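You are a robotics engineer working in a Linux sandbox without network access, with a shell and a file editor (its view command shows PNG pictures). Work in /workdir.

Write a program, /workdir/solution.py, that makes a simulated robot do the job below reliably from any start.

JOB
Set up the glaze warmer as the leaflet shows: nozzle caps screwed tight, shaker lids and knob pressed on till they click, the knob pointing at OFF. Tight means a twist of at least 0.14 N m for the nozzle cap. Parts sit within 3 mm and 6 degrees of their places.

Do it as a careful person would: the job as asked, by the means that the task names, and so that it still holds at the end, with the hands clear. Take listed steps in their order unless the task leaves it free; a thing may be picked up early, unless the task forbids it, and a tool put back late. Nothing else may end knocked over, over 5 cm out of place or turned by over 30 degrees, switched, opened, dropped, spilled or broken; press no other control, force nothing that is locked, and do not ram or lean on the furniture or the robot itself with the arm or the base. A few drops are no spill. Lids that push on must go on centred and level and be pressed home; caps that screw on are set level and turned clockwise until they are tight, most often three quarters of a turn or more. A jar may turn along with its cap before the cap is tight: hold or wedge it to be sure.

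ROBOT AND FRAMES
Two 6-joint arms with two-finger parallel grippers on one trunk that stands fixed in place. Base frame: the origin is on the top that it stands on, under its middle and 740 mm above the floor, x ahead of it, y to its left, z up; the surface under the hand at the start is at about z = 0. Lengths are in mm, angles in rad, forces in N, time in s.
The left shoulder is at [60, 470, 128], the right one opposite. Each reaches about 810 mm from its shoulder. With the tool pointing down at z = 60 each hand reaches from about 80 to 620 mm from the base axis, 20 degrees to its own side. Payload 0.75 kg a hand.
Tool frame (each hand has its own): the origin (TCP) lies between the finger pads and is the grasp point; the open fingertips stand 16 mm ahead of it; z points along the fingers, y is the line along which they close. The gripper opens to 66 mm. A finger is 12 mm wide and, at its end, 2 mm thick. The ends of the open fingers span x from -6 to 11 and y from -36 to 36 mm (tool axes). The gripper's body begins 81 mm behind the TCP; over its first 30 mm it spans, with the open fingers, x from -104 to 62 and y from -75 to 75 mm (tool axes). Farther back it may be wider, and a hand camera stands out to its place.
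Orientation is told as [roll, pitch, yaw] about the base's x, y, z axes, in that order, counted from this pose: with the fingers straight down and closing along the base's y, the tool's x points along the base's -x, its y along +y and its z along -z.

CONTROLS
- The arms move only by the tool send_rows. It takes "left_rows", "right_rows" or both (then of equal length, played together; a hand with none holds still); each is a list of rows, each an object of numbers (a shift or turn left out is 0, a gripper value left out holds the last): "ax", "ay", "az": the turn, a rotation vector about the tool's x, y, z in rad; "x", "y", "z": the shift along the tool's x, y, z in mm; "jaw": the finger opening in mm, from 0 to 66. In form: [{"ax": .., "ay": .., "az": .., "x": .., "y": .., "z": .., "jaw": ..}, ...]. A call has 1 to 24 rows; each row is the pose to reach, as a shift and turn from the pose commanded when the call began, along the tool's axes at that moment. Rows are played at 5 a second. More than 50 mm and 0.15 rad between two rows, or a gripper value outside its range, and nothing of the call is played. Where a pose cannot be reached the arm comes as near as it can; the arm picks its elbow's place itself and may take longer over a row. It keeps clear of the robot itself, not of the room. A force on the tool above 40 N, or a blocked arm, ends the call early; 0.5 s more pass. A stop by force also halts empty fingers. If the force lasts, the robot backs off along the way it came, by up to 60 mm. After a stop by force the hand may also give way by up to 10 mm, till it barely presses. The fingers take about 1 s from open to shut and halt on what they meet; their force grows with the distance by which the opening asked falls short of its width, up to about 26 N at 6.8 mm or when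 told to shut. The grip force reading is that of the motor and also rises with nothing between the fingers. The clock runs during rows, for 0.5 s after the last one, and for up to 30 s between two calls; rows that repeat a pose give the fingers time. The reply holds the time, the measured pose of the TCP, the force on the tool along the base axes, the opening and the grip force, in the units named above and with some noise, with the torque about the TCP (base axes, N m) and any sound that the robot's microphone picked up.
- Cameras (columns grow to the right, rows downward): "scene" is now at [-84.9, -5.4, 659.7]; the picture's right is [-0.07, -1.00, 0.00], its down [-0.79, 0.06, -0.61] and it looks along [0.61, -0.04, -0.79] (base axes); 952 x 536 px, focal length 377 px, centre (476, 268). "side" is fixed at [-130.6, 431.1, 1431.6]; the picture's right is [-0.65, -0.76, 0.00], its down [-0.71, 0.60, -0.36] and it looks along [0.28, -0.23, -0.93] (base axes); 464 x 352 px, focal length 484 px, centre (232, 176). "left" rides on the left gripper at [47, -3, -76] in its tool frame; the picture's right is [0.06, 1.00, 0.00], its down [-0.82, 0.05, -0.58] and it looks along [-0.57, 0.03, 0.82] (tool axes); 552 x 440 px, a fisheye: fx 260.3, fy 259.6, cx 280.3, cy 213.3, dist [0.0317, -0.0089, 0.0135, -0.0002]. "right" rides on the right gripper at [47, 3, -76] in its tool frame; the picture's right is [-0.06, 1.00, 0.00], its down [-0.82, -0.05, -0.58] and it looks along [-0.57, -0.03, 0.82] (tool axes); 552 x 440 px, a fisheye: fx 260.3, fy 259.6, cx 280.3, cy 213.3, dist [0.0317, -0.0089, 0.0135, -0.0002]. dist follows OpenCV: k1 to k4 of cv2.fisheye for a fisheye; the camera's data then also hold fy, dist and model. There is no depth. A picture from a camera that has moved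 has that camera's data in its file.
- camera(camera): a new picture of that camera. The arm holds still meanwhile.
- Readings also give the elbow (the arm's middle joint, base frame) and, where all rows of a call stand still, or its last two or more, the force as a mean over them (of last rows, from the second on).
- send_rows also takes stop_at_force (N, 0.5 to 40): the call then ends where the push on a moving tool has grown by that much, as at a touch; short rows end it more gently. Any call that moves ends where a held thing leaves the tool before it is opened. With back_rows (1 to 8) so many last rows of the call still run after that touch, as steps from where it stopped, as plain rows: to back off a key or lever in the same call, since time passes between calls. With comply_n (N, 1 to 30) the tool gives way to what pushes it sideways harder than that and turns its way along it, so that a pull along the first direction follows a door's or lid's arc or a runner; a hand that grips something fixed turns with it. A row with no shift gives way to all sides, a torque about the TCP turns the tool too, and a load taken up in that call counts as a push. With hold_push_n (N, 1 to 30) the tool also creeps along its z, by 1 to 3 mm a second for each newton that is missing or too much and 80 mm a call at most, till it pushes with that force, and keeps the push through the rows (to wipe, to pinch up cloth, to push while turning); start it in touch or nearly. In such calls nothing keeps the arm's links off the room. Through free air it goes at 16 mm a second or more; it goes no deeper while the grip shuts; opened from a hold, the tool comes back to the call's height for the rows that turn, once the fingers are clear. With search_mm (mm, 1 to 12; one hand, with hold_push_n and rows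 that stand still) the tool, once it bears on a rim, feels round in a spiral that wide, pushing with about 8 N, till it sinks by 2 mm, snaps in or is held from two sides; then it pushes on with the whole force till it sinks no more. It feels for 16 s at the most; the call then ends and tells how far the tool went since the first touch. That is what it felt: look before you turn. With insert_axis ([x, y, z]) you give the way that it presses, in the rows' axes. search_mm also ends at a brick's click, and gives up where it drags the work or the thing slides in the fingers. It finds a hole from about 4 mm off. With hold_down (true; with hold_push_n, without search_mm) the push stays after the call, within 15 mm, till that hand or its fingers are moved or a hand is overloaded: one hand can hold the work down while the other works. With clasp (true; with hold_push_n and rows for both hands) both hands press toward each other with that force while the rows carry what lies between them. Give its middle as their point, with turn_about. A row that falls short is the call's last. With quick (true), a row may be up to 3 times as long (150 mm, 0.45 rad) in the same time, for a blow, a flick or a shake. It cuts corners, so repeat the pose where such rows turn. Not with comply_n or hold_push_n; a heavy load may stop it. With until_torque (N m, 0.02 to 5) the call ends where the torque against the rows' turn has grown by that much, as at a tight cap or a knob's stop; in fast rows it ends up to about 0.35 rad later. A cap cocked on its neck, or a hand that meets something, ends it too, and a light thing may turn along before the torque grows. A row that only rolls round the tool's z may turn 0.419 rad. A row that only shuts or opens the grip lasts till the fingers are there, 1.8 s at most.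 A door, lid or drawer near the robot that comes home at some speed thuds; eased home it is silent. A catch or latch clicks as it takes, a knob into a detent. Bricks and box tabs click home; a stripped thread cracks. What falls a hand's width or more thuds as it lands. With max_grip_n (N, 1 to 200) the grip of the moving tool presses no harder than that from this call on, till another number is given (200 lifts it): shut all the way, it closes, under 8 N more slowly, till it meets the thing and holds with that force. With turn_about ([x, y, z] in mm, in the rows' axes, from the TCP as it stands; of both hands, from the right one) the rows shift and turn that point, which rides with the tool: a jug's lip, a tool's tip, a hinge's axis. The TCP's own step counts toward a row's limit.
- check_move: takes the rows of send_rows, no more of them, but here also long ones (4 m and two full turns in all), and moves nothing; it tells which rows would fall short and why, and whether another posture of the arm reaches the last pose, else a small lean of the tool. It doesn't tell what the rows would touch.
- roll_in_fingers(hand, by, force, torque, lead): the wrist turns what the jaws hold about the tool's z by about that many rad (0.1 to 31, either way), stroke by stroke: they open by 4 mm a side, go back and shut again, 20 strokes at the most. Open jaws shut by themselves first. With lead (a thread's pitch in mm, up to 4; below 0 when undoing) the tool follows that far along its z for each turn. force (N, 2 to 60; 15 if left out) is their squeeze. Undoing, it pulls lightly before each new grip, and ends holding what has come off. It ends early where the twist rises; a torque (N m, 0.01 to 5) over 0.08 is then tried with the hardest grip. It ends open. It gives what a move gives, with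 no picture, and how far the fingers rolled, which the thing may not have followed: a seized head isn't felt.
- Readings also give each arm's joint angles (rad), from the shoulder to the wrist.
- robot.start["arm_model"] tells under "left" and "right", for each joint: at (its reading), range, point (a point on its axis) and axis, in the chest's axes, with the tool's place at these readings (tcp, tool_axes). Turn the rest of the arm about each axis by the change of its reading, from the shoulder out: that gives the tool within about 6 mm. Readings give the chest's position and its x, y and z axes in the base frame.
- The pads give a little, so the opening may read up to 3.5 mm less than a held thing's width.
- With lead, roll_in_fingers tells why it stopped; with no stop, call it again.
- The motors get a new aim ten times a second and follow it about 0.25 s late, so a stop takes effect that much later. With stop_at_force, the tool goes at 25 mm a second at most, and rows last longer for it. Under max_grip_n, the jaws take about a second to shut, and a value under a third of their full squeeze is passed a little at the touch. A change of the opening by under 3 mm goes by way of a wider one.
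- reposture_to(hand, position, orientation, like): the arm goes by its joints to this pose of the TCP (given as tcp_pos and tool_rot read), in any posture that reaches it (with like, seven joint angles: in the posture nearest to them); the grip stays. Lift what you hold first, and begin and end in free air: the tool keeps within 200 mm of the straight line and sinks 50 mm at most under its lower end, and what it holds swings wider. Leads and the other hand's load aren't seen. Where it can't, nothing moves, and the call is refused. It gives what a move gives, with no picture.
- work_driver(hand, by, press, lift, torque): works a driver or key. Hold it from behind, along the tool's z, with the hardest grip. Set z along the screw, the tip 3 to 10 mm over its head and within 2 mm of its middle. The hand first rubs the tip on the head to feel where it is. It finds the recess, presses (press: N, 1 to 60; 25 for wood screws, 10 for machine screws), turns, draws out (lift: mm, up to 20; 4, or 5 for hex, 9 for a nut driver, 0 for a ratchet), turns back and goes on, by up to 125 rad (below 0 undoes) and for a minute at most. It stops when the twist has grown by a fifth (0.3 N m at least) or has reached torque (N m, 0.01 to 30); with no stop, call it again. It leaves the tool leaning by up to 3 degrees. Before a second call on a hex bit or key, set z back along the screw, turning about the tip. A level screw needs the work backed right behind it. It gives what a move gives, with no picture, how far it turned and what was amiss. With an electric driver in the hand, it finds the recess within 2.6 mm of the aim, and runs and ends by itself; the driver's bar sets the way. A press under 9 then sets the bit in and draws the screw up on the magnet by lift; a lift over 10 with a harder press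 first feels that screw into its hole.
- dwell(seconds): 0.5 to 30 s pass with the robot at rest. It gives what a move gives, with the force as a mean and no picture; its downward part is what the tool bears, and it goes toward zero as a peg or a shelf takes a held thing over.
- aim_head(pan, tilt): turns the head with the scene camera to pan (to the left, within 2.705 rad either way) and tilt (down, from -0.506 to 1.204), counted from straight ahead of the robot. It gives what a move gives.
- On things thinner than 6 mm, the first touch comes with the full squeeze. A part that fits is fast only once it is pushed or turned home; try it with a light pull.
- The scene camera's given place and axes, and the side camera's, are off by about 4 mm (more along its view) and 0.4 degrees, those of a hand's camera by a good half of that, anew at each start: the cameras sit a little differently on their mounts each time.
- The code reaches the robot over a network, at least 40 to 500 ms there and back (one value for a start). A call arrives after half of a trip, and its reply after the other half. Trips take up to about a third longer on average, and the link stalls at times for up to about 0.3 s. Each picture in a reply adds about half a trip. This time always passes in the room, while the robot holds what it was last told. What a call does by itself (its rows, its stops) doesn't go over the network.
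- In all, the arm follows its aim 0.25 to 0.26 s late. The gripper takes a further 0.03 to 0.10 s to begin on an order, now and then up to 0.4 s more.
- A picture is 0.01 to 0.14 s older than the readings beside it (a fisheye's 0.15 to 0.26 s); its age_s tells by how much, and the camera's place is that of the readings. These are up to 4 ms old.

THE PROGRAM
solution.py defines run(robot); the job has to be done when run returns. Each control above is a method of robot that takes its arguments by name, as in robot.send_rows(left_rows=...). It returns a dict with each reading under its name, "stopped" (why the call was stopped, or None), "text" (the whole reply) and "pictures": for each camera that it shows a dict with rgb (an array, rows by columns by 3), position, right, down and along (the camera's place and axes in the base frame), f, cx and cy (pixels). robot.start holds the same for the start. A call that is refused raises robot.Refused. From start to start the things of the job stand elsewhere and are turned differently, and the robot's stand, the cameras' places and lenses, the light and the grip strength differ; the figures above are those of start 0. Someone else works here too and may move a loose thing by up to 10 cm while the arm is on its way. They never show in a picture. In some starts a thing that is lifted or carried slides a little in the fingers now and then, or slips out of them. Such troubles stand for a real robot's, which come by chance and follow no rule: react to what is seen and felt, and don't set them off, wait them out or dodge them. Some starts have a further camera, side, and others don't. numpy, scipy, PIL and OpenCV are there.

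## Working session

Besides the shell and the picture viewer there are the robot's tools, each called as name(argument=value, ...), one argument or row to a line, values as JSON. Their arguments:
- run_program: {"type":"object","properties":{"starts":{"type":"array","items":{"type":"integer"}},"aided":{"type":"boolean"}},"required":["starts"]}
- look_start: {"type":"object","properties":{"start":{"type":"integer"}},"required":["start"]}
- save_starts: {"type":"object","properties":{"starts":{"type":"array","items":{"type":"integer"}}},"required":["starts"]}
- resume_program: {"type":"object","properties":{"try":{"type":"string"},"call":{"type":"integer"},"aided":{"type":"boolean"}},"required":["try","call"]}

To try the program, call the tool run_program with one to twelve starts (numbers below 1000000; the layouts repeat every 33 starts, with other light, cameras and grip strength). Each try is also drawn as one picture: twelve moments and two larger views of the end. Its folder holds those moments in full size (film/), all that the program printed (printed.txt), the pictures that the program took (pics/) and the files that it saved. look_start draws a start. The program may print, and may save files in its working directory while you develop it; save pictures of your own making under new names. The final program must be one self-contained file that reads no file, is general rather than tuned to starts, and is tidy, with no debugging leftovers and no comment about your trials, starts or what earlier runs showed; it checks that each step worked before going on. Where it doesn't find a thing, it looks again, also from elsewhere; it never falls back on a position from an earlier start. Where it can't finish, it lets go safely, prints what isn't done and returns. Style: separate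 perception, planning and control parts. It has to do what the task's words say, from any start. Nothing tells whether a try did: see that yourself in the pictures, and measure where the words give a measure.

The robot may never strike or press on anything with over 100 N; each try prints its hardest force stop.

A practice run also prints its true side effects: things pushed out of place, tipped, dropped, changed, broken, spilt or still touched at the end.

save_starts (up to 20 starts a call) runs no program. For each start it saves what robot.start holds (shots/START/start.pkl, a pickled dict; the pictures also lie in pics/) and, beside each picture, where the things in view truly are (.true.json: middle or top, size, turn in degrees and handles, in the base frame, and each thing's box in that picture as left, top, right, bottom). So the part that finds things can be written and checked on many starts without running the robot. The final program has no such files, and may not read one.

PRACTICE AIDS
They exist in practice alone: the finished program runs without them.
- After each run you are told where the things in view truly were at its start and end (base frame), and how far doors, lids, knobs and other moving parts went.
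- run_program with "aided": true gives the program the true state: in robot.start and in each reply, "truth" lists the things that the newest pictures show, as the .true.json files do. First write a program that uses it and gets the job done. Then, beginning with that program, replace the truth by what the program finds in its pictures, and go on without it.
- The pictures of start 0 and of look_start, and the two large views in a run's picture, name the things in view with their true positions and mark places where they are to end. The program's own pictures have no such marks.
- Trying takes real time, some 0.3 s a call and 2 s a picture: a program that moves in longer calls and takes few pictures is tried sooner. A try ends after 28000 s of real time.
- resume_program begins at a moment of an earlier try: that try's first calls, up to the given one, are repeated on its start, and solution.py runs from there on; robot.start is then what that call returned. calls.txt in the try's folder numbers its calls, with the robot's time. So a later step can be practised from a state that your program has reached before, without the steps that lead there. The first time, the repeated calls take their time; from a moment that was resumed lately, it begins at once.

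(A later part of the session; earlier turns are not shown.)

```bash
cd /workdir && cat src/g_plan.py
```

```text
# ======================================================================================
# Planning: clearance, grips, stop-overs and routes
# ======================================================================================

class Cloud:
    """Points on a moving shape, in clusters so that far ones can be skipped."""

    def __init__(self, points, count):
        seeds = farthest_apart(points, count)
        groups = [points[cdist(points, seeds).argmin(1) == k] for k in range(len(seeds))]
        self.points = np.array([np.resize(group, (max(map(len, groups)), 3)) for group in groups], np.float32)
        self.middles = (self.points.min(1) + self.points.max(1)) / 2
        self.radii = length(self.points - self.middles[:, None]).max(1)


@functools.cache
def finger_cloud(gap):
    tip, root = FINGER_SOLIDS
    points = np.r_[tip.corners, tip.points[tip.points[:, 2] > -36], farthest_apart(root.points, 30)] + Y * gap / 2
    return Cloud(np.r_[points, points * [1, -1, 1]], 12)


@functools.cache
def load_cloud(kind):
    return Cloud(kind.outside, 6)


GRIPPER_CLOUD = Cloud(np.vstack([box_points(box, 17) for box in GRIPPER_BOXES]), 24)
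FAR = 25.0


class Room:
    """Tells how far one arm and its load keep from everything else, up to FAR.  With `alone`, the other
    arm is taken to be parked."""

    def __init__(self, world, hand, without=(), alone=False):
        self.hand, other = hand, world.other(hand)
        posture = PARKED if alone else other.joints
        self.obstacles = [(world.warmer.pose, box) for box in ROOM_BOUNDS]
        self.obstacles += [(thing.pose, box) for thing in (world.warmer, world.leaflet, *world.standing())
                           if thing not in without for box in thing.kind.bounds]
        self.obstacles += [(other.tool_at(posture), (*box, 0)) for box in (*GRIPPER_BOXES, (-28, 28, -58, 58, -82, 16))]
        self.obstacles += [(pose(position=middle), (-radius, radius) * 3 + (radius,))
                           for middle, radius in zip(other.link_balls(posture)[8:], other.LINK_RADII[8:])]
        posts = sorted([*ROBOT_POSTS, MAST], key=lambda post: post[1] * hand.chain.shoulder[1])
        self.obstacles += [(np.eye(4), (x - r, x + r, y - r, y + r, 0, top, r)) for x, y, r, top in posts]
        self.own_foot = sum(post[1] * hand.chain.shoulder[1] > 0 for post in posts)

    def gaps(self, cloud, poses):
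        """The distance of a cloud from each obstacle (columns) for each pose (rows)."""
        result = np.full((len(poses), len(self.obstacles)), FAR)
        middles = carry(poses, cloud.middles)
        for column, (frame, box) in enumerate(self.obstacles):
            back = inverse(frame)
            rows, groups = np.nonzero(box_distance(carry(back, middles), box) < cloud.radii + FAR)
            if len(rows):
                points = carry((back @ poses[rows]).astype(np.float32), cloud.points[groups])
                np.minimum.at(result[:, column], rows, box_distance(points, np.float32(box)).min(1))
        return result

    def link_gaps(self, joints):
        """The distance of the arm from each obstacle but its own foot, for each posture."""
        balls = self.hand.link_balls(joints)
        return np.transpose([(box_distance(carry(inverse(frame), balls), box) - self.hand.LINK_RADII).min(1)
                             for frame, box in self.obstacles[:-self.own_foot]])

    def body_gap(self, tools, joints):
        """The least distance of the gripper's body and of the arm, for each pose."""
        return np.c_[self.link_gaps(joints), self.gaps(GRIPPER_CLOUD, tools)].min(1)

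    def foot_gap(self, joints, opening):
        """How far the gripper is from being kept off the arm's own foot, in each posture and on its way up."""
        chain = self.hand.chain
        balls, foot = (np.r_[half, half * [1, -1, 1, 1]]
                       for half in (np.r_[FINGER_BALLS + [0, opening / 2, 0, 0], BODY_BALLS], FOOT_BALLS))
        apart = (carry(chain.forward(joints), balls[:, :3]) - chain.shoulder * [1, 1, 0])[..., None, :] - foot[:, :3]
        return (length(np.maximum(apart, [-np.inf, -np.inf, 0])) - balls[:, 3:] - foot[:, 3]).min((-1, -2))

    def all_gaps(self, joints, opening):
        """The distances of all pieces of the arm and of its load from each obstacle, for each posture."""
        hand, tools = self.hand, self.hand.tool_at(joints)
        gaps = np.c_[self.link_gaps(joints), self.gaps(GRIPPER_CLOUD, tools), self.foot_gap(joints, opening),
                     self.gaps(finger_cloud(round(opening)), tools)]
        return np.c_[gaps, self.gaps(load_cloud(hand.load.kind), tools @ hand.hold)] if hand.load else gaps


def within_reach(hand, tool, pivot=PINCH):
    """Joint angles for a tool pose; where it is out of reach, the tool leans outward about `pivot`."""
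    point = carry(tool, pivot)
    sideways = unit(cross(point - hand.chain.shoulder, Z))
    leans = turn(np.outer(np.linspace(0, 1, 40) ** 1.6 * 1.2, sideways))
    joints = hand.joints_for(pose(leans, point - leans @ point) @ tool)
    if abs(joints[0, 5]) > 2.5:
        joints[:, 5] = joints[0, 5] + wrapped(joints[:, 5] - joints[0, 5])
    slack = hand.chain.slack(joints * [1, 1, 1, 1, 1, 0])
    return np.clip(joints[np.minimum(slack, 0).argmax()], hand.chain.LOW, hand.chain.HIGH)


def straight(hand, start, end, step=12):
    """Postures that take the tool from one pose to another, with the fingertips on a straight line."""
    start, end = (tool @ pose(position=PINCH) for tool in (start, end))
    twist = twist_between(start, end)
    count = int(max(length(twist[3:]) / step, length(twist[:3]) / 0.15)) + 1
    path = np.array([within_reach(hand, twisted(start, twist * k / count) @ pose(position=-PINCH))
                     for k in range(count + 1)])
    path[:, 5] = np.clip(np.unwrap(path[:, 5]), hand.chain.LOW[5], hand.chain.HIGH[5])
    return path


def finely(path, step=0.04):
    return np.vstack([path[:1]] + [np.linspace(a, b, int(abs((b - a) * [1, 1, 1, 0.6, 0.6, 0.3]).max() / step) + 2)[1:]
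                                   for a, b in zip(path, path[1:])])


PARKED = np.array([0.0, -0.45, 1.55, 0.0, 1.75, 0.0])
# Shoulder, elbow, forearm roll and wrist pitch for swinging the arm round: held high, and drawn in.
RAISED, TUCKED = [-0.1, 1.2, 0, 1.85], [-0.75, 1.9, 0, 1.75]


def swung(shape, start, end):
    """Postures between two others in which the arm swings round in this shape."""
    return [np.r_[joints[0], shape, (start[5] + end[5]) / 2] for joints in (start, end)]


def aside(waist, start, end):
    """Postures between two others that swing the arm aside and turn the wrist there."""
    return [np.r_[waist, joints[1:]] for joints in (start, end)]


DETOURS = [lambda start, end: [], *(functools.partial(swung, shape) for shape in (RAISED, TUCKED)),
           *(functools.partial(aside, waist) for waist in (0.2, 0.6))]


def rising(hand, joints, slant, plumb):
    """Postures that lift the tool from this one in steps of 12 mm: straight up by `plumb`, and then, if the
    arm is folded, at a slant away from its shoulder."""
    tool = hand.tool_at(joints)
    outward = slant * (joints[2] > 1.8) * unit((tool[:3, 3] - hand.chain.shoulder) * [1, 1, 0])
    path = np.array([within_reach(hand, shifted(tool, height * Z + max(height - plumb, 0) * outward))
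                     for height in np.arange(0, max(350 - tool[2, 3], 1), 12)])
    path[:, 5] = np.clip(np.unwrap(path[:, 5]) - path[0, 5] + joints[5], hand.chain.LOW[5], hand.chain.HIGH[5])
    return np.r_[[joints], path[1:]]


def ways_up(room, joints):
    """Three ways of lifting the tool; those that keep the elbow off the walls come first."""
    ways = [rising(room.hand, joints, *shape) for shape in ((0, 0), (0.4, 24), (0.9, 24), (1.1, 0))]
    return sorted(ways, key=lambda way: -min(room.link_gaps(way).min(), 10))[:3]


def route(world, hand, goal, opening, lift):
    """Paths of postures, up, across and down to the goal, that rise by at least `lift` at both ends and else
    keep as low as is safe, and whether they are free; if none are, they are those that brush things least."""
    room, ends, barred = Room(world, hand), np.array([hand.joints, goal]), 1e4
    levels, best, least_lack = hand.tool_at(ends)[:, 2, 3], None, np.inf
    at_ends = np.maximum(room.all_gaps(ends, opening), [[-np.inf], [0]])
    lifts = zip(*(ways_up(room, end) for end in ends))
    for detour, rises, height in itertools.product(DETOURS, lifts, range(int(min(levels.min() + lift, 340)), 370, 30)):
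        up, down = (rise[:1 + int(max(height - level, lift) / 12)] for rise, level in zip(rises, levels))
        across = [up[-1], *detour(up[-1], down[-1]), down[-1]]
        legs = [finely(np.array(leg)) for leg in (up, across, down[::-1]) if len(leg) > 1]
        places, gaps = hand.chain.forward(np.vstack(legs))[:, :3, 3], room.all_gaps(np.vstack(legs), opening)
        offsets = [places - place for place in places[[0, -1]]]
        needed, wanted = (np.min([gap - 3 + 0.3 * np.maximum(length(offset * weights) - 10, 0)[:, None]
                                  for gap, offset in zip(at_ends, offsets)], axis=0) for weights in (1, [2, 2, 1]))
        brush = max((np.minimum(needed - 5, 2) - gaps).max(), 0)
        lack = length(np.maximum(np.minimum(wanted, 22) - gaps, 0).max(0)) + 20 * brush + barred * (brush > 5)
        if lack < least_lack - 1:
            best, least_lack = legs, lack
        if least_lack < 1:
            break
    return best, least_lack < barred


def viewpoint(world, hand, target, distance):
    """A free posture in which a hand's camera has the target well above the fingertips, or None."""
    room, offset = Room(world, hand), (target - hand.chain.shoulder) * [1, 1, 0]
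    sight = hand.mount[:3, 3] + distance * unit([-0.2, 0, 1])
    for lean in np.clip((length(offset) - 200) / 448, -0.3, 0.3) + np.array([0, -0.2, 0.2, -0.4, -0.6]):
        rotation = about(2, heading(offset)) @ about(1, -lean) @ DOWN
        joints = within_reach(hand, pose(rotation, target - rotation @ sight), sight)
        wrist = hand.chain.links(joints)[2][-1]
        if (wrist - hand.chain.shoulder) @ unit(offset) > 70 and room.all_gaps(joints[None], FULL_GAP).min() > 20:
            return joints
    return None


def stand_off(room, tool, distance):
    """The tool's pose drawn back along its fingers, by `distance` or as far as there is room."""
    poses = tool @ pose(position=np.outer([1, 0.75, 0.5], -distance * Z))
    joints = np.array([within_reach(room.hand, drawn) for drawn in poses])
    return poses[np.minimum(room.body_gap(room.hand.tool_at(joints), joints), 10).argmax()]


def best_opening(room, tool, width):
    """How wide the fingers had best open round a part, between its neighbours."""
    joints = within_reach(room.hand, tool)

    def cost(gap):
        return crowding(room.gaps(finger_cloud(round(gap)), tool[None]), 8, np.inf).sum() \
            + 3 * crowding(room.foot_gap(joints, gap), 16, np.inf) - 0.1 * gap

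    return min((min(width + extra, FULL_GAP) for extra in (22, 16, 12, 9)), key=cost)


def turning(hand, tool, centre, angle, sink=0.0):
    """Postures that turn the tool clockwise about the upright through `centre`, by `angle` or as far as
    the joints go, and the angle that they cover."""
    shares = np.linspace(0, 1, int(abs(angle) / 0.08) + 2)
    path = hand.joints_for(np.array([shifted(turned_about(tool, -angle * share * Z, centre), -sink * share * Z)
                                     for share in shares]))
    path[:, 5] = np.unwrap(np.r_[hand.joints[5], path[:, 5]])[1:]
    slack = hand.chain.slack(path)
    count = np.argmax(np.r_[slack < min(slack[0], 0.03) - 0.01, True])
    return np.clip(path[:count], hand.chain.LOW, hand.chain.HIGH), angle * shares[count - 1]


def screwing_grip(world, cap):
    """The hand, and its grip on a seated cap, that turn the cap farthest in one stroke."""
    options = []
    for hand in world.hands:
        room = Room(world, hand, without=[cap], alone=True)
        for grip in grips(*CAP_GRIP, (0,), (0, 4, 8, 12, 18)):
            tools = pose(about(2, -0.1 * np.arange(126)), cap.pose[:3, 3]) @ grip.pose
            joints = hand.joints_for(tools, 1)
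            free = (hand.chain.slack(joints) > 0.12) & (room.all_gaps(joints, grip.width + 14).min(1) > 2)
            blocked = np.flatnonzero(np.r_[True, ~free, True])
            first, count = blocked[np.diff(blocked).argmax()], np.diff(blocked).max() - 1
            if count:
                merit = 0.1 * count + 2 * joints[first, 2] + 6 * tilt_of(grip.pose)
                options.append((merit, hand, Grip(inverse(cap.pose) @ tools[first], grip.width)))
    return max(options, key=lambda option: option[0], default=(0, None, None))[1:]


@dataclass(eq=False)
class Stop:
    """A pose at which a part is taken or left.  It is let go in the pose `arrival` if that differs,
    and comes straight down over the last `depth`.  Fingers that come at it with a `cant` tip it
    square to their pads as they shut."""
    pose: np.ndarray
    arrival: np.ndarray = None
    depth: float = 6.0
    cost: float = 0.0
    strictness: float = 1.0
    cant: float = 0.0

    def tools(self, grip_poses, taking):
        canted = turned_about(np.eye(4), self.cant * X, PINCH)
        return (self.pose if taking or self.arrival is None else self.arrival) @ grip_poses @ canted


@dataclass(eq=False)
class Transfer:
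    """One hand takes a part with a grip and leaves it at `stop`, with the tool at `release`."""
    hand: Hand
    grip: Grip
    stop: Stop
    release: np.ndarray
    cost: float


class Planner:
    """Finds the cheapest way of getting a part to its seat, if need be by setting it down on the way
    to stand it up or to pass it to the other hand."""
    STOP_COST = 5.0

    def __init__(self, world, part, whim=0.0):
        """With `whim`, the grips' costs are blurred by up to so much, so that another plan gets its turn."""
        self.world, self.part, self.kind = world, part, part.kind
        holders = [hand for hand in world.hands if hand.load is part]
        choices = [Grip(inverse(hand.hold), hand.gap + 1.5) for hand in holders] or self.kind.grips
        self.rooms = [Room(world, hand, without=[part], alone=True) for hand in holders or world.hands]
        self.grips = self.kind.spins[:, None] @ np.array([grip.pose for grip in choices])
        self.widths, self.faces, costs = np.array([(grip.width, grip.face, grip.cost) for grip in choices]).T
        self.penalties = costs / 2 + whim * RANDOM.random(self.grips.shape[:2])

    def grip_costs(self, room, stops, taking):
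        """The cost of each grip at each stop, indexed by stop, spin and grip."""
        hand = room.hand
        tools = np.array([stop.tools(self.grips, taking) for stop in stops])
        costs = np.full(tools.shape[:3], np.inf)
        index = np.array(np.nonzero((tools[..., 2, 2] < -0.45) & (abs(tools[..., 2, 1]) < 0.55)))
        index = index[:, hand.chain.slack(hand.chain.solve(tools[tuple(index)])) > -0.4]
        tools = tools[tuple(index)]
        if not len(tools):
            return costs
        depth = np.array([stop.depth for stop in stops])[index[0]]
        joints, above = hand.joints_for(tools, 1), hand.joints_for(shifted(tools, np.outer(depth + 4, Z)), 1)
        slack = np.minimum(hand.chain.slack(joints), hand.chain.slack(above))
        keep = (slack > 0.02) & (abs(joints[:, 5]) < 2.7)
        index, tools, joints, slack = index[:, keep], tools[keep], joints[keep], slack[keep]
        strictness = np.array([stop.strictness for stop in stops])[index[0]]
        lean, stretch = np.arccos(-tools[:, 2, 2].clip(-1, 1)), np.maximum(1.1 - joints[:, 2], 0)
        total = strictness * ((lean / 0.6) ** 2 + 3 * stretch ** 2) + (tools[:, 2, 1] / 0.25) ** 2 \
            + 4 * np.maximum(1 - slack / 0.35, 0) ** 2 + 0.05 * joints[:, 5] ** 2 + 0.3 * joints[:, 3] ** 2
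        drawn_back = room.link_gaps(hand.chain.solve(tools @ pose(position=-30 * Z))).min(1)
        total += crowding(np.minimum(room.body_gap(tools, joints) - 2, drawn_back + 8), 14)
        spans = self.widths[index[2]] + self.faces[index[2]] * np.abs([stop.cant for stop in stops])[index[0]]
        total[spans > FULL_GAP] = np.inf
        for span in np.unique(spans):
            same, opening = np.flatnonzero((spans == span) & np.isfinite(total)), round(min(span + 9, FULL_GAP))
            total[same] += crowding(room.gaps(finger_cloud(opening), tools[same]), 8, 5).sum(1) \
                + 3 * crowding(room.foot_gap(joints[same], opening), 16, 3)
        costs[tuple(index)] = total
        return costs + self.penalties

    def spots(self, count):
        """Level places with room all round, spread over the table, with a cost for each."""
        places = lattice(np.arange(110, 520, 20), np.arange(-520, 521, 20), [0])
        rim = (self.kind.radius * 0.6 + 14) * about(2, np.arange(8) * np.pi / 4)[:, 0]
        ground = self.world.ground(places[:, None] + rim)
        places[:, 2] = ground[:, 0]
        places = places[(np.ptp(ground, axis=1) == 0) & (ground[:, 0] <= BOARD_TOP)]
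        free = np.min([box_distance(carry(inverse(frame), places * [1, 1, 0] + 15 * Z), box)
                       for frame, box in self.rooms[0].obstacles
                       if frame is not self.world.warmer.pose or box[5] > BOARD_TOP], axis=0)
        free -= self.kind.radius * 0.6
        spots = []
        while len(spots) < count and free.max() > 22:
            best = (np.minimum(free, 60) - 0.04 * abs(places[:, 1])).argmax()
            spots.append((places[best], 3 * max(1 - free[best] / 60, 0)))
            free[length(places - places[best]) < 75] = -1e3
        return spots

    def stopovers(self, thorough):
        """Poses in which the part can be set down on the way: upright, and if `thorough` also lying."""
        kind, stops = self.kind, []
        for place, cost in self.spots(14):
            for rest in kind.rests[:2 if thorough and not kind.squat else 1]:
                turns = 8 if rest[2, 2] < 0.99 else max(12 // kind.folds, 1)
                for rotation in about(2, np.arange(turns) * np.pi / (4 if rest[2, 2] < 0.99 else 6)) @ rest:
                    stops.append(self._resting(rotation, place, cost))
            if thorough and kind.squat:
                for upright, axis in itertools.product(stops[-turns::2], about(2, np.arange(6) * np.pi / 3)[:, 0]):
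                    arrival = self.world.lowered(kind, turned_about(upright.pose, axis * 35 * DEG, place))
                    stops.append(Stop(upright.pose, arrival, cost=cost + 2))
        return self._fitting(stops)

    def _resting(self, rotation, place, cost):
        return Stop(self.world.lowered(self.kind, pose(rotation, place - rotation @ self.kind.centre)), cost=cost)

    def _fitting(self, stops):
        """Those stops at which the whole part is over level ground and clear of other things."""
        poses = np.reshape([stop.pose for stop in stops], (-1, 4, 4))
        outline = carry(poses, self.kind.centre + 1.1 * (self.kind.outside - self.kind.centre))
        clear = self.rooms[0].gaps(load_cloud(self.kind), shifted(poses, 12 * Z)).min(1) > 10
        return list(itertools.compress(stops, clear & (np.ptp(self.world.ground(outline), axis=1) == 0)))

    def transfer(self, goal):
        """The first transfer of the best sequence, or None if there is none."""
        starts = [Stop(squared(self.part), cost=60 * cant ** 2, cant=cant) for cant in (0, 0.25, -0.25, 0.42, -0.42)]
        best = None
        for depth in range(3):
            if best is None or best.cost > depth * self.STOP_COST + 3:
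                stops = self.stopovers(thorough=depth > 1) if depth else []
                best = self._cheapest(starts, stops, goal) or best
        return best

    def onward(self, goal=None):
        """The transfer for a part that is already held: to the goal if that is easy, else to the table."""
        transfer = goal and self._easiest([goal])
        if transfer and transfer.cost < 3 * self.STOP_COST:
            return transfer
        hanging = about(2, np.arange(4) * np.pi / 2) @ DOWN @ self.rooms[0].hand.hold[:3, :3]
        stops = self.stopovers(thorough=True)
        stops += self._fitting([self._resting(rotation, place, cost + 20)
                                for place, cost in self.spots(14) for rotation in hanging])
        return self._easiest(stops) or transfer

    def _easiest(self, stops):
        costs = self.grip_costs(self.rooms[0], stops, False)[..., 0] + [[stop.cost] for stop in stops]
        if not np.isfinite(costs.min()):
            return None
        target, spin = np.unravel_index(costs.argmin(), costs.shape)
        left = stops[target].tools(self.grips[spin, 0], False)
        return Transfer(self.rooms[0].hand, Grip(self.grips[0, 0], self.widths[0]), stops[target], left, costs.min())

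    def _cheapest(self, starts, stopovers, goal):
        ends, count = [*stopovers, goal], len(starts)
        taking = np.array([self.grip_costs(room, starts + stopovers, True) for room in self.rooms])
        leaving = np.array([self.grip_costs(room, ends, False) for room in self.rooms])
        tolls = np.array([stop.cost + self.STOP_COST for stop in stopovers] + [0])
        onward = np.r_[np.full(len(stopovers), np.inf), 0]
        for _ in range(3):
            rest = leaving.min(2) + (tolls + onward)[:, None]
            totals = taking.min(2) + rest.min(1, keepdims=True)
            onward[:-1] = totals[:, count:].min((0, 2))
        totals = totals[:, :count] + [[start.cost] for start in starts]
        if not np.isfinite(totals.min()):
            return None
        side, start, grip = np.unravel_index(totals.argmin(), totals.shape)
        end = rest[side, :, grip].argmin()
        taken = starts[start].tools(self.grips[taking[side, start, :, grip].argmin(), grip], True)
        left = ends[end].tools(self.grips[leaving[side, end, :, grip].argmin(), grip], False)
        #D if start: note(' cant', self.kind.name, starts[start].cant)
        spare = self.faces[grip] * abs(starts[start].cant)
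        chosen = Grip(inverse(self.part.pose) @ taken, self.widths[grip], spare=spare)
        return Transfer(self.world.hands[side], chosen, ends[end], left, totals.min())


def crowding(gaps, comfortable, brush=0.0):
    """The cost of coming so close; an overlap by up to `brush` just nudges a thing aside."""
    return np.where(gaps > -brush, 4 * np.maximum(1 - gaps / comfortable, 0) ** 2 + 3 * np.maximum(-gaps, 0), np.inf)


def squared(part):
    """A part's pose; a round one is spun about its axis till its y axis is level."""
    return part.pose @ pose(about(2, heading(-part.pose[2]))) if part.kind.folds == ROUND else part.pose


# ======================================================================================
# Planning: the leaflet's steps
# ======================================================================================

@dataclass(eq=False)
class Gate:
    """An opening that a part's foot meets `height` above its seat and is tried into by `stroke`.  A long
    part is slanted `along` and `across` itself so that one edge or corner goes in first; it is pushed
    against the walls and then levelled.  If its middle is `guided` already, it is turned instead of
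    shifted across."""
    height: float
    stroke: float
    along: float = 0.0
    across: float = 0.0
    guided: bool = False

    def way_in(self, kind, seated, shoulder):
        """The part's poses from just above the opening into it."""
        slants, halves = np.array([self.along, self.across]), kind.bounds[0, [1, 3]]
        sides = np.sign(slants) * np.sign((shoulder - seated[:3, 3]) @ seated[:3, :2])

        def at(shares, up, outward):
            """The pose with these shares of the slants, and the lowest corner so far up and outward."""
            slopes, shift = slants * shares, sides * outward
            yaw = self.guided * sides[0] * shift[1] / halves[0]
            return seated @ pose(about(2, yaw) @ turn(cross(Z, np.r_[sides * slopes, 0])),
                                 (shift[0], 0 if self.guided else shift[1], self.height + slopes @ halves + up))

        if not slants.any():
            return [at(0, 6, 0), at(0, -self.stroke, 0)]
        dip = -1.3 * (slants * halves)[slants > 0].min()
        way = [at(1, 4.5, -3), at(1, dip, -3), at(1, dip, 1.5)]
        if self.along:
            return way + [at((1, 0), dip, (2, 1)), at(0, -self.stroke, (1.5, 0))]
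        return way + [at(0, -self.stroke, 0)]


@dataclass(eq=False)
class Seat:
    """Where a part belongs: at `offset` in its host's frame.  `part` is the one that has been seen to
    sit there; it is `fast` once it has clicked or is tight.  A cap has been `turned` and has `sunk` so far."""
    label: str
    kind: Kind
    host: Thing
    offset: np.ndarray
    gates: list
    part: Thing = None
    fast: bool = False
    turned: float = 0.0
    sunk: float = 0.0
    tries: int = 0

    @property
    def done(self):
        return self.part is not None and (self.fast or self.kind not in (CAP, *PRESSED))

    @property
    def depth(self):
        return self.gates[0].height

    @property
    def pose(self):
        entry = self.host.pose @ shifted(self.offset, self.depth * Z)
        return pose(about(2, heading(entry[:3, 0])), entry[:3, 3] - self.depth * Z)

    @property
    def home(self):
        return shifted(self.pose, -self.sunk * Z)

    def stop(self):
        return Stop(self.pose, depth=self.depth, strictness=1 if self.kind is THERMOMETER else 4)

    def nearest(self, place):
        return nearest_spin(self.kind, self.pose, place)

    def foot_heights(self, place):
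        """How far the points round the part's foot lie above their places."""
        return carry(place, self.kind.shell[self.kind.shell[:, 2] < 0.5])[:, 2] - self.pose[2, 3]

    def is_past(self, gate, place):
        """Whether the part's foot is well inside a gate."""
        miss = twist_between(self.nearest(place), place)
        at_gate = miss[3:] + (gate.height - miss[5]) * place[:3, 2]
        return length(miss[:3]) < 28 * DEG and length(at_gate[:2]) < 9 \
            and self.foot_heights(place).max() < gate.height - 0.4 * gate.stroke


def seats_of(world):
    """The seats in the leaflet's order."""
    part = {thing.kind: thing for thing in world.parts}
    warmer, plate = world.warmer, part[PLATE]
    return [
        Seat("water insert", INSERT, warmer, pose(about(2, -np.pi / 2), (42.1, 0, 34)), [Gate(58, 15, 0.06, 0.17)]),
        Seat("well plate", PLATE, part[INSERT], pose(position=52 * Z),
             [Gate(34, 12, 0, 0.22), Gate(8.6, 9, 0.055, 0.12, True)]),
        Seat("thermometer", THERMOMETER, plate, pose(position=(88.7, 0, -38)), [Gate(42, 9)]),
        *[Seat(kind.name, kind, plate, pose(position=(x, 0, -48)), [Gate(52, 8)]) for kind, x in zip(BOTTLES, WELLS)],
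        *[Seat(f"cap of the {kind.name}", CAP, part[kind], pose(position=111 * Z), [Gate(7, 7)]) for kind in BOTTLES],
        *[Seat(kind.name, kind, warmer, pose(position=ring), [Gate(11, 7)]) for kind, ring in zip(SHAKERS, RINGS)],
        *[Seat(f"lid of the {kind.name}", LID, part[kind], pose(position=52 * Z), [Gate(8, 7)]) for kind in SHAKERS],
        Seat("heat knob", KNOB, warmer, pose(about(2, np.pi), SHAFT + 2 * Z), [Gate(10, 7)])]
```

```bash
cd /workdir && cat src/h_control.py
```

```text
# ======================================================================================
# Control: moving an arm
# ======================================================================================

class Setback(Exception):
    """Something didn't go as planned; the step is taken up again from what can be seen."""


class Friction:
    """How far each joint's command has to lead for the joint to move: a sag under the arm's weight,
    plus or minus a dead zone.  A Kalman filter per joint follows how both differ from the usual."""
    WIDTHS = np.array([3, 17, 7, 5.5, 5, 5.5]) * 1e-3

    def __init__(self):
        self.state = np.zeros((6, 2))
        self.covariance = np.tile(np.diag([0.3, 0.2]) ** 2, (6, 1, 1))

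    def lead(self, joints, directions):
        outward = np.sin(joints[1] + Chain.CRANK)
        sag = np.array([0, -13 - 19 * outward, -5, 0, -1, 0]) * 1e-3 + self.WIDTHS * self.state[:, 0]
        return sag + directions * self.WIDTHS * ([1, 0.76 + 0.41 * outward, 1, 1, 1, 1] + self.state[:, 1])

    def forget(self, share):
        self.covariance += share * np.diag([0.25, 0.08]) ** 2

    def observe(self, joints, directions, command):
        """Learns from where the joints came to rest; a direction of 0 stands for one that is unknown."""
        surplus = command - joints - self.lead(joints, directions)
        # A nearly straight arm may bend its elbow otherwise than asked, with the tool just where it should be.
        surplus -= surplus[2] / (1 + (joints[2] / 1.15) ** 6) * np.array([0, -0.5, 1, 0, -0.5, 0])
        surplus = np.clip(surplus / self.WIDTHS, -0.7, 0.7)
        for joint in np.flatnonzero(directions):
            row = np.array([1, directions[joint]])
            gain = self.covariance[joint] @ row / (row @ self.covariance[joint] @ row + 0.13 ** 2)
            self.state[joint] = np.clip(self.state[joint] + gain * surplus[joint], [-3, -0.6], [3, 0.8])
            self.covariance[joint] -= np.outer(gain, row @ self.covariance[joint])


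class Arm:
    """Drives one hand along paths of joint angles, making up for the friction of its joints."""
    STIFFNESS = np.array([43, 250, 240, 10.4, 37, 10.4])     # N m per rad
    ROW_FIELDS = ("x", "y", "z", "ax", "ay", "az", "jaw")

    def __init__(self, drives, hand):
        self.drives, self.hand, self.chain = drives, hand, hand.chain
        self.friction = Friction()
        self.command, self.anchored = hand.joints.copy(), False

    def anchor(self):
        """Rows count from the pose last commanded; this makes that pose known again without moving the arm."""
        command = self.hand.joints + self.friction.lead(self.hand.joints, 0)
        tool = self.chain.forward(command)
        with contextlib.suppress(Setback):
            self.drives.call("reposture_to", hand=self.hand.name, position=tool[:3, 3].tolist(),
                             orientation=Rotation.from_matrix(tool[:3, :3] @ DOWN).as_euler("xyz").tolist(),
                             like=np.insert(command, 2, 0).tolist())
            self.command, self.anchored = command, True

    def send(self, commands, jaw=None, **options):
        """Plays joint commands as rows, with further rows between those that lie too far apart."""
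        rows = [self.command]
        for command in np.clip(commands, self.chain.LOW - 0.03, self.chain.HIGH + 0.02):
            step = twist_between(self.chain.forward(rows[-1]), self.chain.forward(command))
            count = int(max(length(step[3:]) / 48.5, length(step[:3]) / 0.146)) + 1
            rows += list(np.linspace(rows[-1], command, count + 1)[1:])
        for batch in np.array_split(np.array(rows[1:]), (len(rows) + 22) // 24):
            moves = inverse(self.chain.forward(self.command)) @ self.chain.forward(batch)
            values = [np.r_[move[:3, 3], turn_vector(move[:3, :3]), [] if jaw is None else [jaw]] for move in moves]
            named = [dict(zip(self.ROW_FIELDS, row.tolist())) for row in values]
            self.drives.call("send_rows", **{f"{self.hand.name}_rows": named}, **options)
            self.command = batch[-1]

    def _paced(self, path, speed):
        """Postures along a path, one for each row: gently away, at `speed` mm a row, and gently in."""
        path = finely(np.vstack(path), 0.01)
        tools = self.chain.forward(path)
        twists = np.array([twist_between(a, b) for a, b in zip(tools, tools[1:])])
        steps = np.maximum(length(twists[:, 3:]), 310 * length(twists[:, :3])) + 1e-6
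        covered = np.cumsum(steps) - steps / 2
        times = np.r_[0, np.cumsum(steps / np.minimum(speed, 6 + 0.8 * np.minimum(covered, steps.sum() - covered)))]
        rows = np.linspace(0, times[-1], int(np.ceil(times[-1])) + 1)
        return np.array([np.interp(rows, times, angles) for angles in path.T]).T

    def _leading(self, postures):
        """The commands under which the joints pass through these postures, and the way that each joint
        last turns (0 where it turns too little to tell)."""
        commands, last, run = [self.command], postures[0], np.zeros(6)
        for posture in postures[1:]:
            step = np.where(abs(posture - last) > 0.0005, posture - last, 0)
            commands.append(np.where(step, posture + self.friction.lead(posture, np.sign(step)), commands[-1]))
            last, run = last + step, np.where(step * run < 0, step, run + step)
        return commands[1:], np.sign(run) * (abs(run) > 0.004)

    def _follow(self, postures, free, **options):
        commands, directions = self._leading(postures)
        self.send(commands + commands[-1:], **options)
        self.friction.forget(0.05 + min(2 * length((postures[-1] - postures[0])[1:5]), 1))
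        #D note('  mv', self.hand.name[0], len(postures), 'dq', (postures[-1]-postures[0])*1e3, 'miss', (self.hand.joints-postures[-1])*1e3, 'lead', (self.command-self.hand.joints)*1e3, ''.join('-0+'[int(d)+1] for d in directions), 'free' if free else 'touch', 'F%.0f' % length(np.array(DEV.last[self.hand.name+'_force'])))
        if free:
            self.friction.observe(self.hand.joints, directions, self.command)
            self.anchored &= abs(self.hand.joints - postures[-1]).max() < 0.04

    def move(self, *legs, speed=44, free=True, **options):
        """Follows paths of postures, with a halt after each.  In `free` air the friction is learnt from
        how the joints end."""
        if not self.anchored:
            self.anchor()
        starts = [self.hand.joints] + [leg[-1] for leg in legs]
        self._follow(np.vstack([self._paced(path, speed) for path in zip(starts, legs)]), free, **options)

    def run_up(self, start, goal):
        """Comes to a posture with every joint in motion, which ends more exactly than a small step would."""
        if not self.anchored:
            self.anchor()
        start = goal - np.where(goal < start, -1, 1) * np.maximum(abs(goal - start), 0.005)
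        self._follow([*self._paced([self.hand.joints, start], 14), start, goal], free=True)

    def press(self, joints, force):
        """Bears down in this posture on what the tool touches, with this force in N."""
        rates = self.chain.jacobian(joints, carry(self.chain.forward(joints), PINCH))[5] / 1000
        leads = -force * rates / self.STIFFNESS
        self.send([joints + leads + self.friction.lead(joints, np.clip(leads / 0.003, -1, 1))] * 2)

    def grip(self, gap, force=200):
        self.send([self.command] * 2, gap, max_grip_n=force)
        self.friction.forget(1)


class Drives:
    """Passes calls on to the robot and keeps the hands' readings up to date.  `clicked` tells that a part
    was heard to snap on, and not to pop off again since; `knocks` counts the stops by force."""

    def __init__(self, robot, world):
        self.robot, self.clicked, self.knocks = robot, False, 0
        self.arms = {hand: Arm(self, hand) for hand in world.hands}

    def call(self, name, **arguments):
        try:
            reply = getattr(self.robot, name)(**arguments)
        except self.robot.Refused as refusal:
            reply = {"stopped": f"refused: {refusal}"}
        for sound in re.findall("snap|click|pop", str(reply.get("heard"))):
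            self.clicked = sound != "pop"
        trouble = reply["stopped"] or "out of reach" in reply["text"] and "a pose was out of reach"
        for hand, arm in self.arms.items():
            if f"{hand.name}_tcp_pos" in reply:
                hand.read(reply)
            if trouble:
                arm.command, arm.anchored = hand.joints.copy(), False
        if trouble:
            self.knocks += "force" in trouble or "blocked" in trouble
            raise Setback(trouble)
        return reply
```

```bash
cd /workdir && sed -n 1,290p src/i_job.py
```

```text
# ======================================================================================
# Control: handling parts under the hand's camera
# ======================================================================================

class Worker:
    """One arm at work: it gets about, and takes, fits, fastens and leaves parts."""
    TIGHT = 0.2             # N m beyond the wrist's friction
    THREAD = 4 * np.pi      # rad that a cap takes to run down its bottle's neck
    CAP_SQUEEZE = 21        # N

    def __init__(self, arm, eyes):
        self.arm, self.hand, self.eyes, self.world = arm, arm.hand, eyes, eyes.world

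    # ---- getting about

    def travel(self, joints, jaw=None):
        """Goes to a posture.  A load is lifted clear first, and each knock so far makes the arm keep higher.
        Where no way is free, it only eases out to its parking place."""
        lift = 24 * (self.hand.load is not None) + 48 * self.arm.drives.knocks
        legs, free = route(self.world, self.hand, joints, max(self.hand.gap, jaw or 0), lift)
        if not free and joints is not PARKED:
            self.park()
            raise Setback(f"the {self.hand.name} arm finds no free way")
        #D note(' route', self.hand.name, 'gap', *('%.1f' % Room(self.world, self.hand).all_gaps(leg, self.hand.gap).min() for leg in legs), 'z', *('%.0f' % self.hand.chain.forward(leg[0])[2, 3] for leg in legs), '%.0f' % self.hand.chain.forward(joints)[2, 3], 'top %.0f' % self.hand.chain.forward(np.vstack(legs))[:, 2, 3].max())
        #D if not free: note('PRINT easing out')
        self.arm.move(*legs, jaw=jaw, speed=44 if free else 15)

    def slide(self, *tools, **options):
        """Goes through tool poses on straight lines."""
        legs = itertools.pairwise([self.hand.tool, *tools])
        self.arm.move(*(straight(self.hand, start, end)[1:] for start, end in legs), **options)

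    def steer(self, tool, pivot, tolerance, tries, above=6):
        """Brings the tool to a pose from so far above, till its point `pivot` is within `tolerance` sideways.
        It settles for a little less with each try, and tells whether it got there."""
        hand, point = self.hand, pose(position=pivot)
        start, goal = (within_reach(hand, shifted(tool, height * Z), pivot) for height in (above, 0))
        for attempt in range(tries + 1):
            if attempt:
                self.arm.run_up(start, goal)
            miss = twist_between(hand.tool @ point, hand.tool_at(goal) @ point) / (1 + 0.25 * attempt)
            #D note('  steer', miss/UN * (1 + 0.25 * attempt))
            if length(miss[3:5]) < tolerance and abs(miss[5]) < 1.5 and length(miss[:3]) < 1.5 * DEG * tolerance:
                return True
        return False

    def lower(self, tool, step):
        """Goes down to a pose in steps of up to so many mm, till something holds the tool up."""
        hand = self.hand
        for joints in straight(hand, hand.tool, tool, step=step)[1:]:
            self.arm.move([joints], speed=8, free=False)
            if hand.tool[2, 3] - hand.tool_at(joints)[2, 3] > min(0.65 * step, 5):
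                return

    def unfold(self):
        """Leaves the starting pose upward and swings out of the head camera's view."""
        waist, *_, wrist = self.hand.joints
        self.arm.move([np.r_[waist, RAISED, wrist], np.r_[0, RAISED, 0], PARKED], jaw=FULL_GAP)

    def park(self):
        if abs(self.hand.joints - PARKED).max() > 0.1:
            self.travel(PARKED)

    def look(self, focus=()):
        self.eyes.look(self.hand, focus)
        if self.world.warmer.support < 0.3:
            raise Setback("the warmer isn't seen where it was")
        for part in focus:
            if part.seated and part.support < 0.35:
                part.seated = False
                raise Setback(f"the {part.kind.name} isn't seen in its place")

    def views(self, targets, distance):
        """Pictures of those of the targets that this arm can get a view of."""
        pictures = []
        for target in targets:
            joints = viewpoint(self.world, self.hand, target, distance)
            if joints is not None:
                with contextlib.suppress(Setback):
                    self.travel(joints, None if self.hand.load else FULL_GAP)
                    pictures.append(self.eyes.look(self.hand))
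        self.park()
        return pictures

    # ---- taking and leaving parts

    def locate(self, part):
        """The part's pose as seen now, which must be near the one expected."""
        expected = part.pose
        self.look([part])
        part.pose = nearest_spin(part.kind, part.pose, expected)
        change = twist_between(expected, part.pose)
        if not part.known or length(change[:3]) > 15 * DEG or length(change[3:]) > 12:
            raise Setback(f"the {part.kind.name} isn't where it was")
        return part.pose

    def take(self, part, grip, force=200):
        room, tool = Room(self.world, self.hand, without=[part]), part.pose @ grip.pose
        opening = best_opening(room, tool, grip.width + grip.spare)
        self.travel(within_reach(self.hand, stand_off(room, tool, 65)), opening)
        self.slide(self.locate(part) @ grip.pose @ pose(position=-0.5 * Z), speed=20)
        self.steer(self.locate(part) @ grip.pose, PINCH, 1.4, tries=3)
        self.seize(part, grip, force)

    def seize(self, part, grip, force):
        seen = inverse(self.hand.tool) @ part.pose
        self.arm.grip(0, force)
        #D note(' gap', self.hand.gap, grip.width, grip.spare)
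        if not max(grip.width - 5.5, EMPTY_GAP) < self.hand.gap < grip.width + grip.spare + 2.5:
            self.let_go(part, max(grip.width, self.hand.gap))
            raise Setback(f"the fingers missed the {part.kind.name}")
        self.hand.take_hold(part, seen)

    def let_go(self, part, width, widest=FULL_GAP):
        """Opens the fingers round a part and draws them back."""
        room = Room(self.world, self.hand, without=[part])
        self.arm.grip(min(best_opening(room, self.hand.tool, width), max(widest, width + 9)))
        self.hand.load = None
        self.slide(stand_off(room, self.hand.tool, 55), speed=20)

    def bring(self, transfer, height):
        """Carries the load to some height above where it is to be left, and returns that pose."""
        hand, stop = self.hand, transfer.stop
        arrival = stop.pose if stop.arrival is None else stop.arrival
        place = nearest_spin(hand.load.kind, arrival, transfer.release @ hand.hold)
        self.travel(within_reach(hand, shifted(place, height * Z) @ inverse(hand.hold), hand.hold[:3, 3]))
        return place

    def set_down(self, transfer):
        hand, part = self.hand, self.hand.load
        place = self.bring(transfer, 20)
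        self.look()
        self.steer(shifted(place, 9 * Z) @ inverse(hand.hold), hand.hold[:3, 3], 2, tries=1)
        self.lower(shifted(hand.tool, (place[2, 3] - 1 - (hand.tool @ hand.hold)[2, 3]) * Z), 6)
        part.pose = self.world.nearest_rest(part.kind, hand.tool @ hand.hold)
        part.doubt = spread([0.1 * DEG, 0.1 * DEG, 3 * DEG], [3, 3, 0.15])
        self.let_go(part, hand.gap)
        self.look([part])

    # ---- putting parts into their seats

    def watch(self, seat):
        """The load's pose as seen now."""
        hand, before = self.hand, self.hand.seized
        self.look([] if seat.host.kind in (WARMER, INSERT) else [seat.host])
        if hand.load.support < 0.3:
            raise Setback(f"the {seat.kind.name} isn't seen in the fingers")
        if length(twist_between(before, hand.seized)[:3]) > 10 * DEG:
            raise Setback(f"the {seat.kind.name} has slid in the fingers")
        return hand.tool @ hand.hold

    def mount(self, seat, transfer):
        """Puts the load into its seat.  A long part that is partly in goes on from there at first, and the
        thermometer always does, since it would drag the plate out with it."""
        like = self.hand.tool @ self.hand.hold
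        afresh = seat.kind.squat or seat.tries > 3 and seat.kind is not THERMOMETER
        gates = [gate for gate in seat.gates if afresh or not seat.is_past(gate, like)]
        if gates == seat.gates:
            like = self.bring(transfer, seat.depth + 25)
        self.watch(seat)
        for gate in gates:
            self.enter(seat, gate, like)
        if seat.kind in PRESSED:
            self.press_home(seat)
        elif seat.kind is not CAP:
            self.sink(seat, like)

    def has_lodged(self, seat):
        """Whether the load has clicked on or is so deep in its seat that it had better be let go than pulled at."""
        hand = self.hand
        deep = not seat.kind.squat and seat.is_past(seat.gates[-1], hand.tool @ hand.hold)
        return deep or self.arm.drives.clicked

    def enter(self, seat, gate, like):
        """Tries the load into an opening, lightly, till it is seen inside.  Each time it aims a little more
        aside, and makes up for how the earlier strokes have strayed; a lid tends to stray outward."""
        hand = self.hand
        strayed = 0.15 * (seat.kind is LID) * unit((seat.pose[:3, 3] - hand.chain.shoulder) * [1, 1, 0])
        tolerance, tries, above = (0.8, 8, 2.5) if gate.across else (0.4, 12, 6)
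        for attempt in range(8):
            aside = 0.45 * np.sqrt(attempt) * about(2, 2.4 * attempt)[0] - strayed / (attempt + 0.3)
            aim = np.r_[DEG * np.sin(1.9 * attempt) * Z, aside]
            for last in (False, True):
                poses = gate.way_in(seat.kind, twisted(seat.nearest(like), aim), hand.chain.shoulder)
                hovering = poses[0] @ inverse(hand.hold)
                there = self.steer(hovering, hand.hold[:3, 3], tolerance, tries if last else 1, above)
                reached = (hand.tool @ hand.hold)[:3, 3]
                #D if last and not there: note('PRINT not there')
                if last and there:
                    start = pose(poses[0][:3, :3], np.r_[poses[0][:2, 3], reached[2]])
                    #D note('  aimed', twist_between(hand.tool @ hand.hold, poses[0])/UN)
                    self.slide(*(poses[1:] @ inverse(start) @ hand.tool), speed=10 if gate.across else 5, free=False)
                place = self.watch(seat)
            heights = seat.foot_heights(place) - gate.height
            #D note(' PECK', seat.label, attempt, '%.1f %.1f' % (heights.min(), heights.max()))
            if seat.is_past(gate, place) or self.arm.drives.clicked:
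                return
            if not gate.across:
                strayed[:2] += np.clip(place[:2, 3] - reached[:2], -1.5, 1.5)
            self.slide(shifted(hand.tool, (8 - heights.min()) * Z), speed=8, free=False)
        raise Setback(f"the {seat.kind.name} doesn't go in")

    def sink(self, seat, like):
        """Lowers the load to the bottom of its seat.  Where it sticks, it is eased off and aimed deeper."""
        hand = self.hand
        for attempt in range(3):
            if attempt:
                self.slide(shifted(hand.tool, 4 * Z), speed=8, free=False)
            self.lower(shifted(seat.nearest(like), -1.5 * (1 + attempt) * Z) @ inverse(hand.hold), 20)
            if seat.foot_heights(self.watch(seat)).max() < 2 + seat.kind.radius / 50:
                return
        raise Setback(f"the {seat.kind.name} sticks on its way in")

    # ---- fastening

    def press_home(self, seat):
        """Presses the load on, ever harder as long as it is seen to sit level, till it clicks.  The push is
        kept, lest the hand pull it off."""
        hand, place = self.hand, self.hand.tool @ self.hand.hold
        for force in (10, 16, 22):
            height = seat.foot_heights(place).mean()
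            if tilt_of(place) > 7 * DEG or height < -3:
                break
            self.arm.press(within_reach(hand, shifted(hand.tool, -height * Z)), force)
            #D note(' press', force, self.arm.drives.clicked, seat.foot_heights(hand.tool @ hand.hold).mean().round(1), DEV.last[hand.name + '_force'])
            if self.arm.drives.clicked:
                return
            place = self.watch(seat)
        raise Setback(f"the {seat.label} doesn't click")

    def screw(self, seat, grip):
        """Turns the held cap clockwise till it has run down its thread and binds under two grips in a row.
        If it binds at the very start, it may be cocked and is turned back first."""
        twists, bound_at = [], -np.inf
        for _ in range(28):
            self.watch(seat)
            path, angle = self.round_cap(seat, 1.5)
            if angle < 0.2:
                self.wind_back(grip, 5.6)
            elif self.binds(seat, path, twists):
                if self.THREAD < seat.turned < bound_at + 1:
                    #D note(' TIGHT %.2f %.2f' % (seat.turned, self.hand.twist))
                    print(f"The {seat.label} binds at {self.hand.twist:.2f} N m.")
                    return
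                if seat.turned > np.pi:
                    bound_at = seat.turned
                    self.wind_back(grip, 1.5)
                else:
                    path, angle = self.round_cap(seat, -1.5)
                    self.arm.move(path, speed=30, free=False)
                    seat.turned += angle
        raise Setback(f"the {seat.label} doesn't get tight")

    def round_cap(self, seat, angle):
        """Postures that turn the held cap about its bottle's neck, and the angle that they cover."""
        hand, place, cap = self.hand, seat.pose, self.hand.tool @ self.hand.hold
        upright = shifted(nearest_spin(CAP, place, cap), (cap[2, 3] - place[2, 3]) * Z)
        return turning(hand, upright @ inverse(hand.hold), place[:3, 3], angle, sink=1.4 * max(angle, 0))

    def binds(self, seat, path, twists):
        """Turns along a path in short strokes, till the twist exceeds the earlier ones by a tight cap's."""
        hand, path = self.hand, path[1:]
        while len(path):
            before, (stroke, path) = hand.tool, np.split(path, [2 if seat.turned > self.THREAD - 0.4 else 4])
            self.arm.move(stroke, speed=30, free=False)
            seat.turned -= twist_between(before, hand.tool)[2]
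            twists.append(hand.twist)
            #D note(' TURN %.2f %.2f gap %.1f h %.1f' % (seat.turned, hand.twist, hand.gap, seat.foot_heights(hand.tool @ hand.hold).mean()))
            if hand.twist > self.TIGHT + np.clip(np.median(twists), 0.06, 0.15):
                return True
        return False

    def wind_back(self, grip, angle):
        """Opens the fingers, turns the wrist back round the cap, and grips it anew."""
        hand, cap = self.hand, self.hand.load
        cap.pose, cap.doubt, cap.seated = hand.tool @ hand.hold, snug(CAP), True
        path, _ = turning(hand, shifted(hand.tool, 2 * Z), cap.pose[:3, 3], -angle)
        self.arm.grip(grip.width + 18)
        hand.load = None
        self.arm.move(path)
        like = hand.tool @ inverse(grip.pose)
        self.steer(nearest_spin(CAP, self.locate(cap), like) @ grip.pose, PINCH, 0.9, tries=4)
        self.seize(cap, grip, self.CAP_SQUEEZE)


# ======================================================================================
# The job
# ======================================================================================
```

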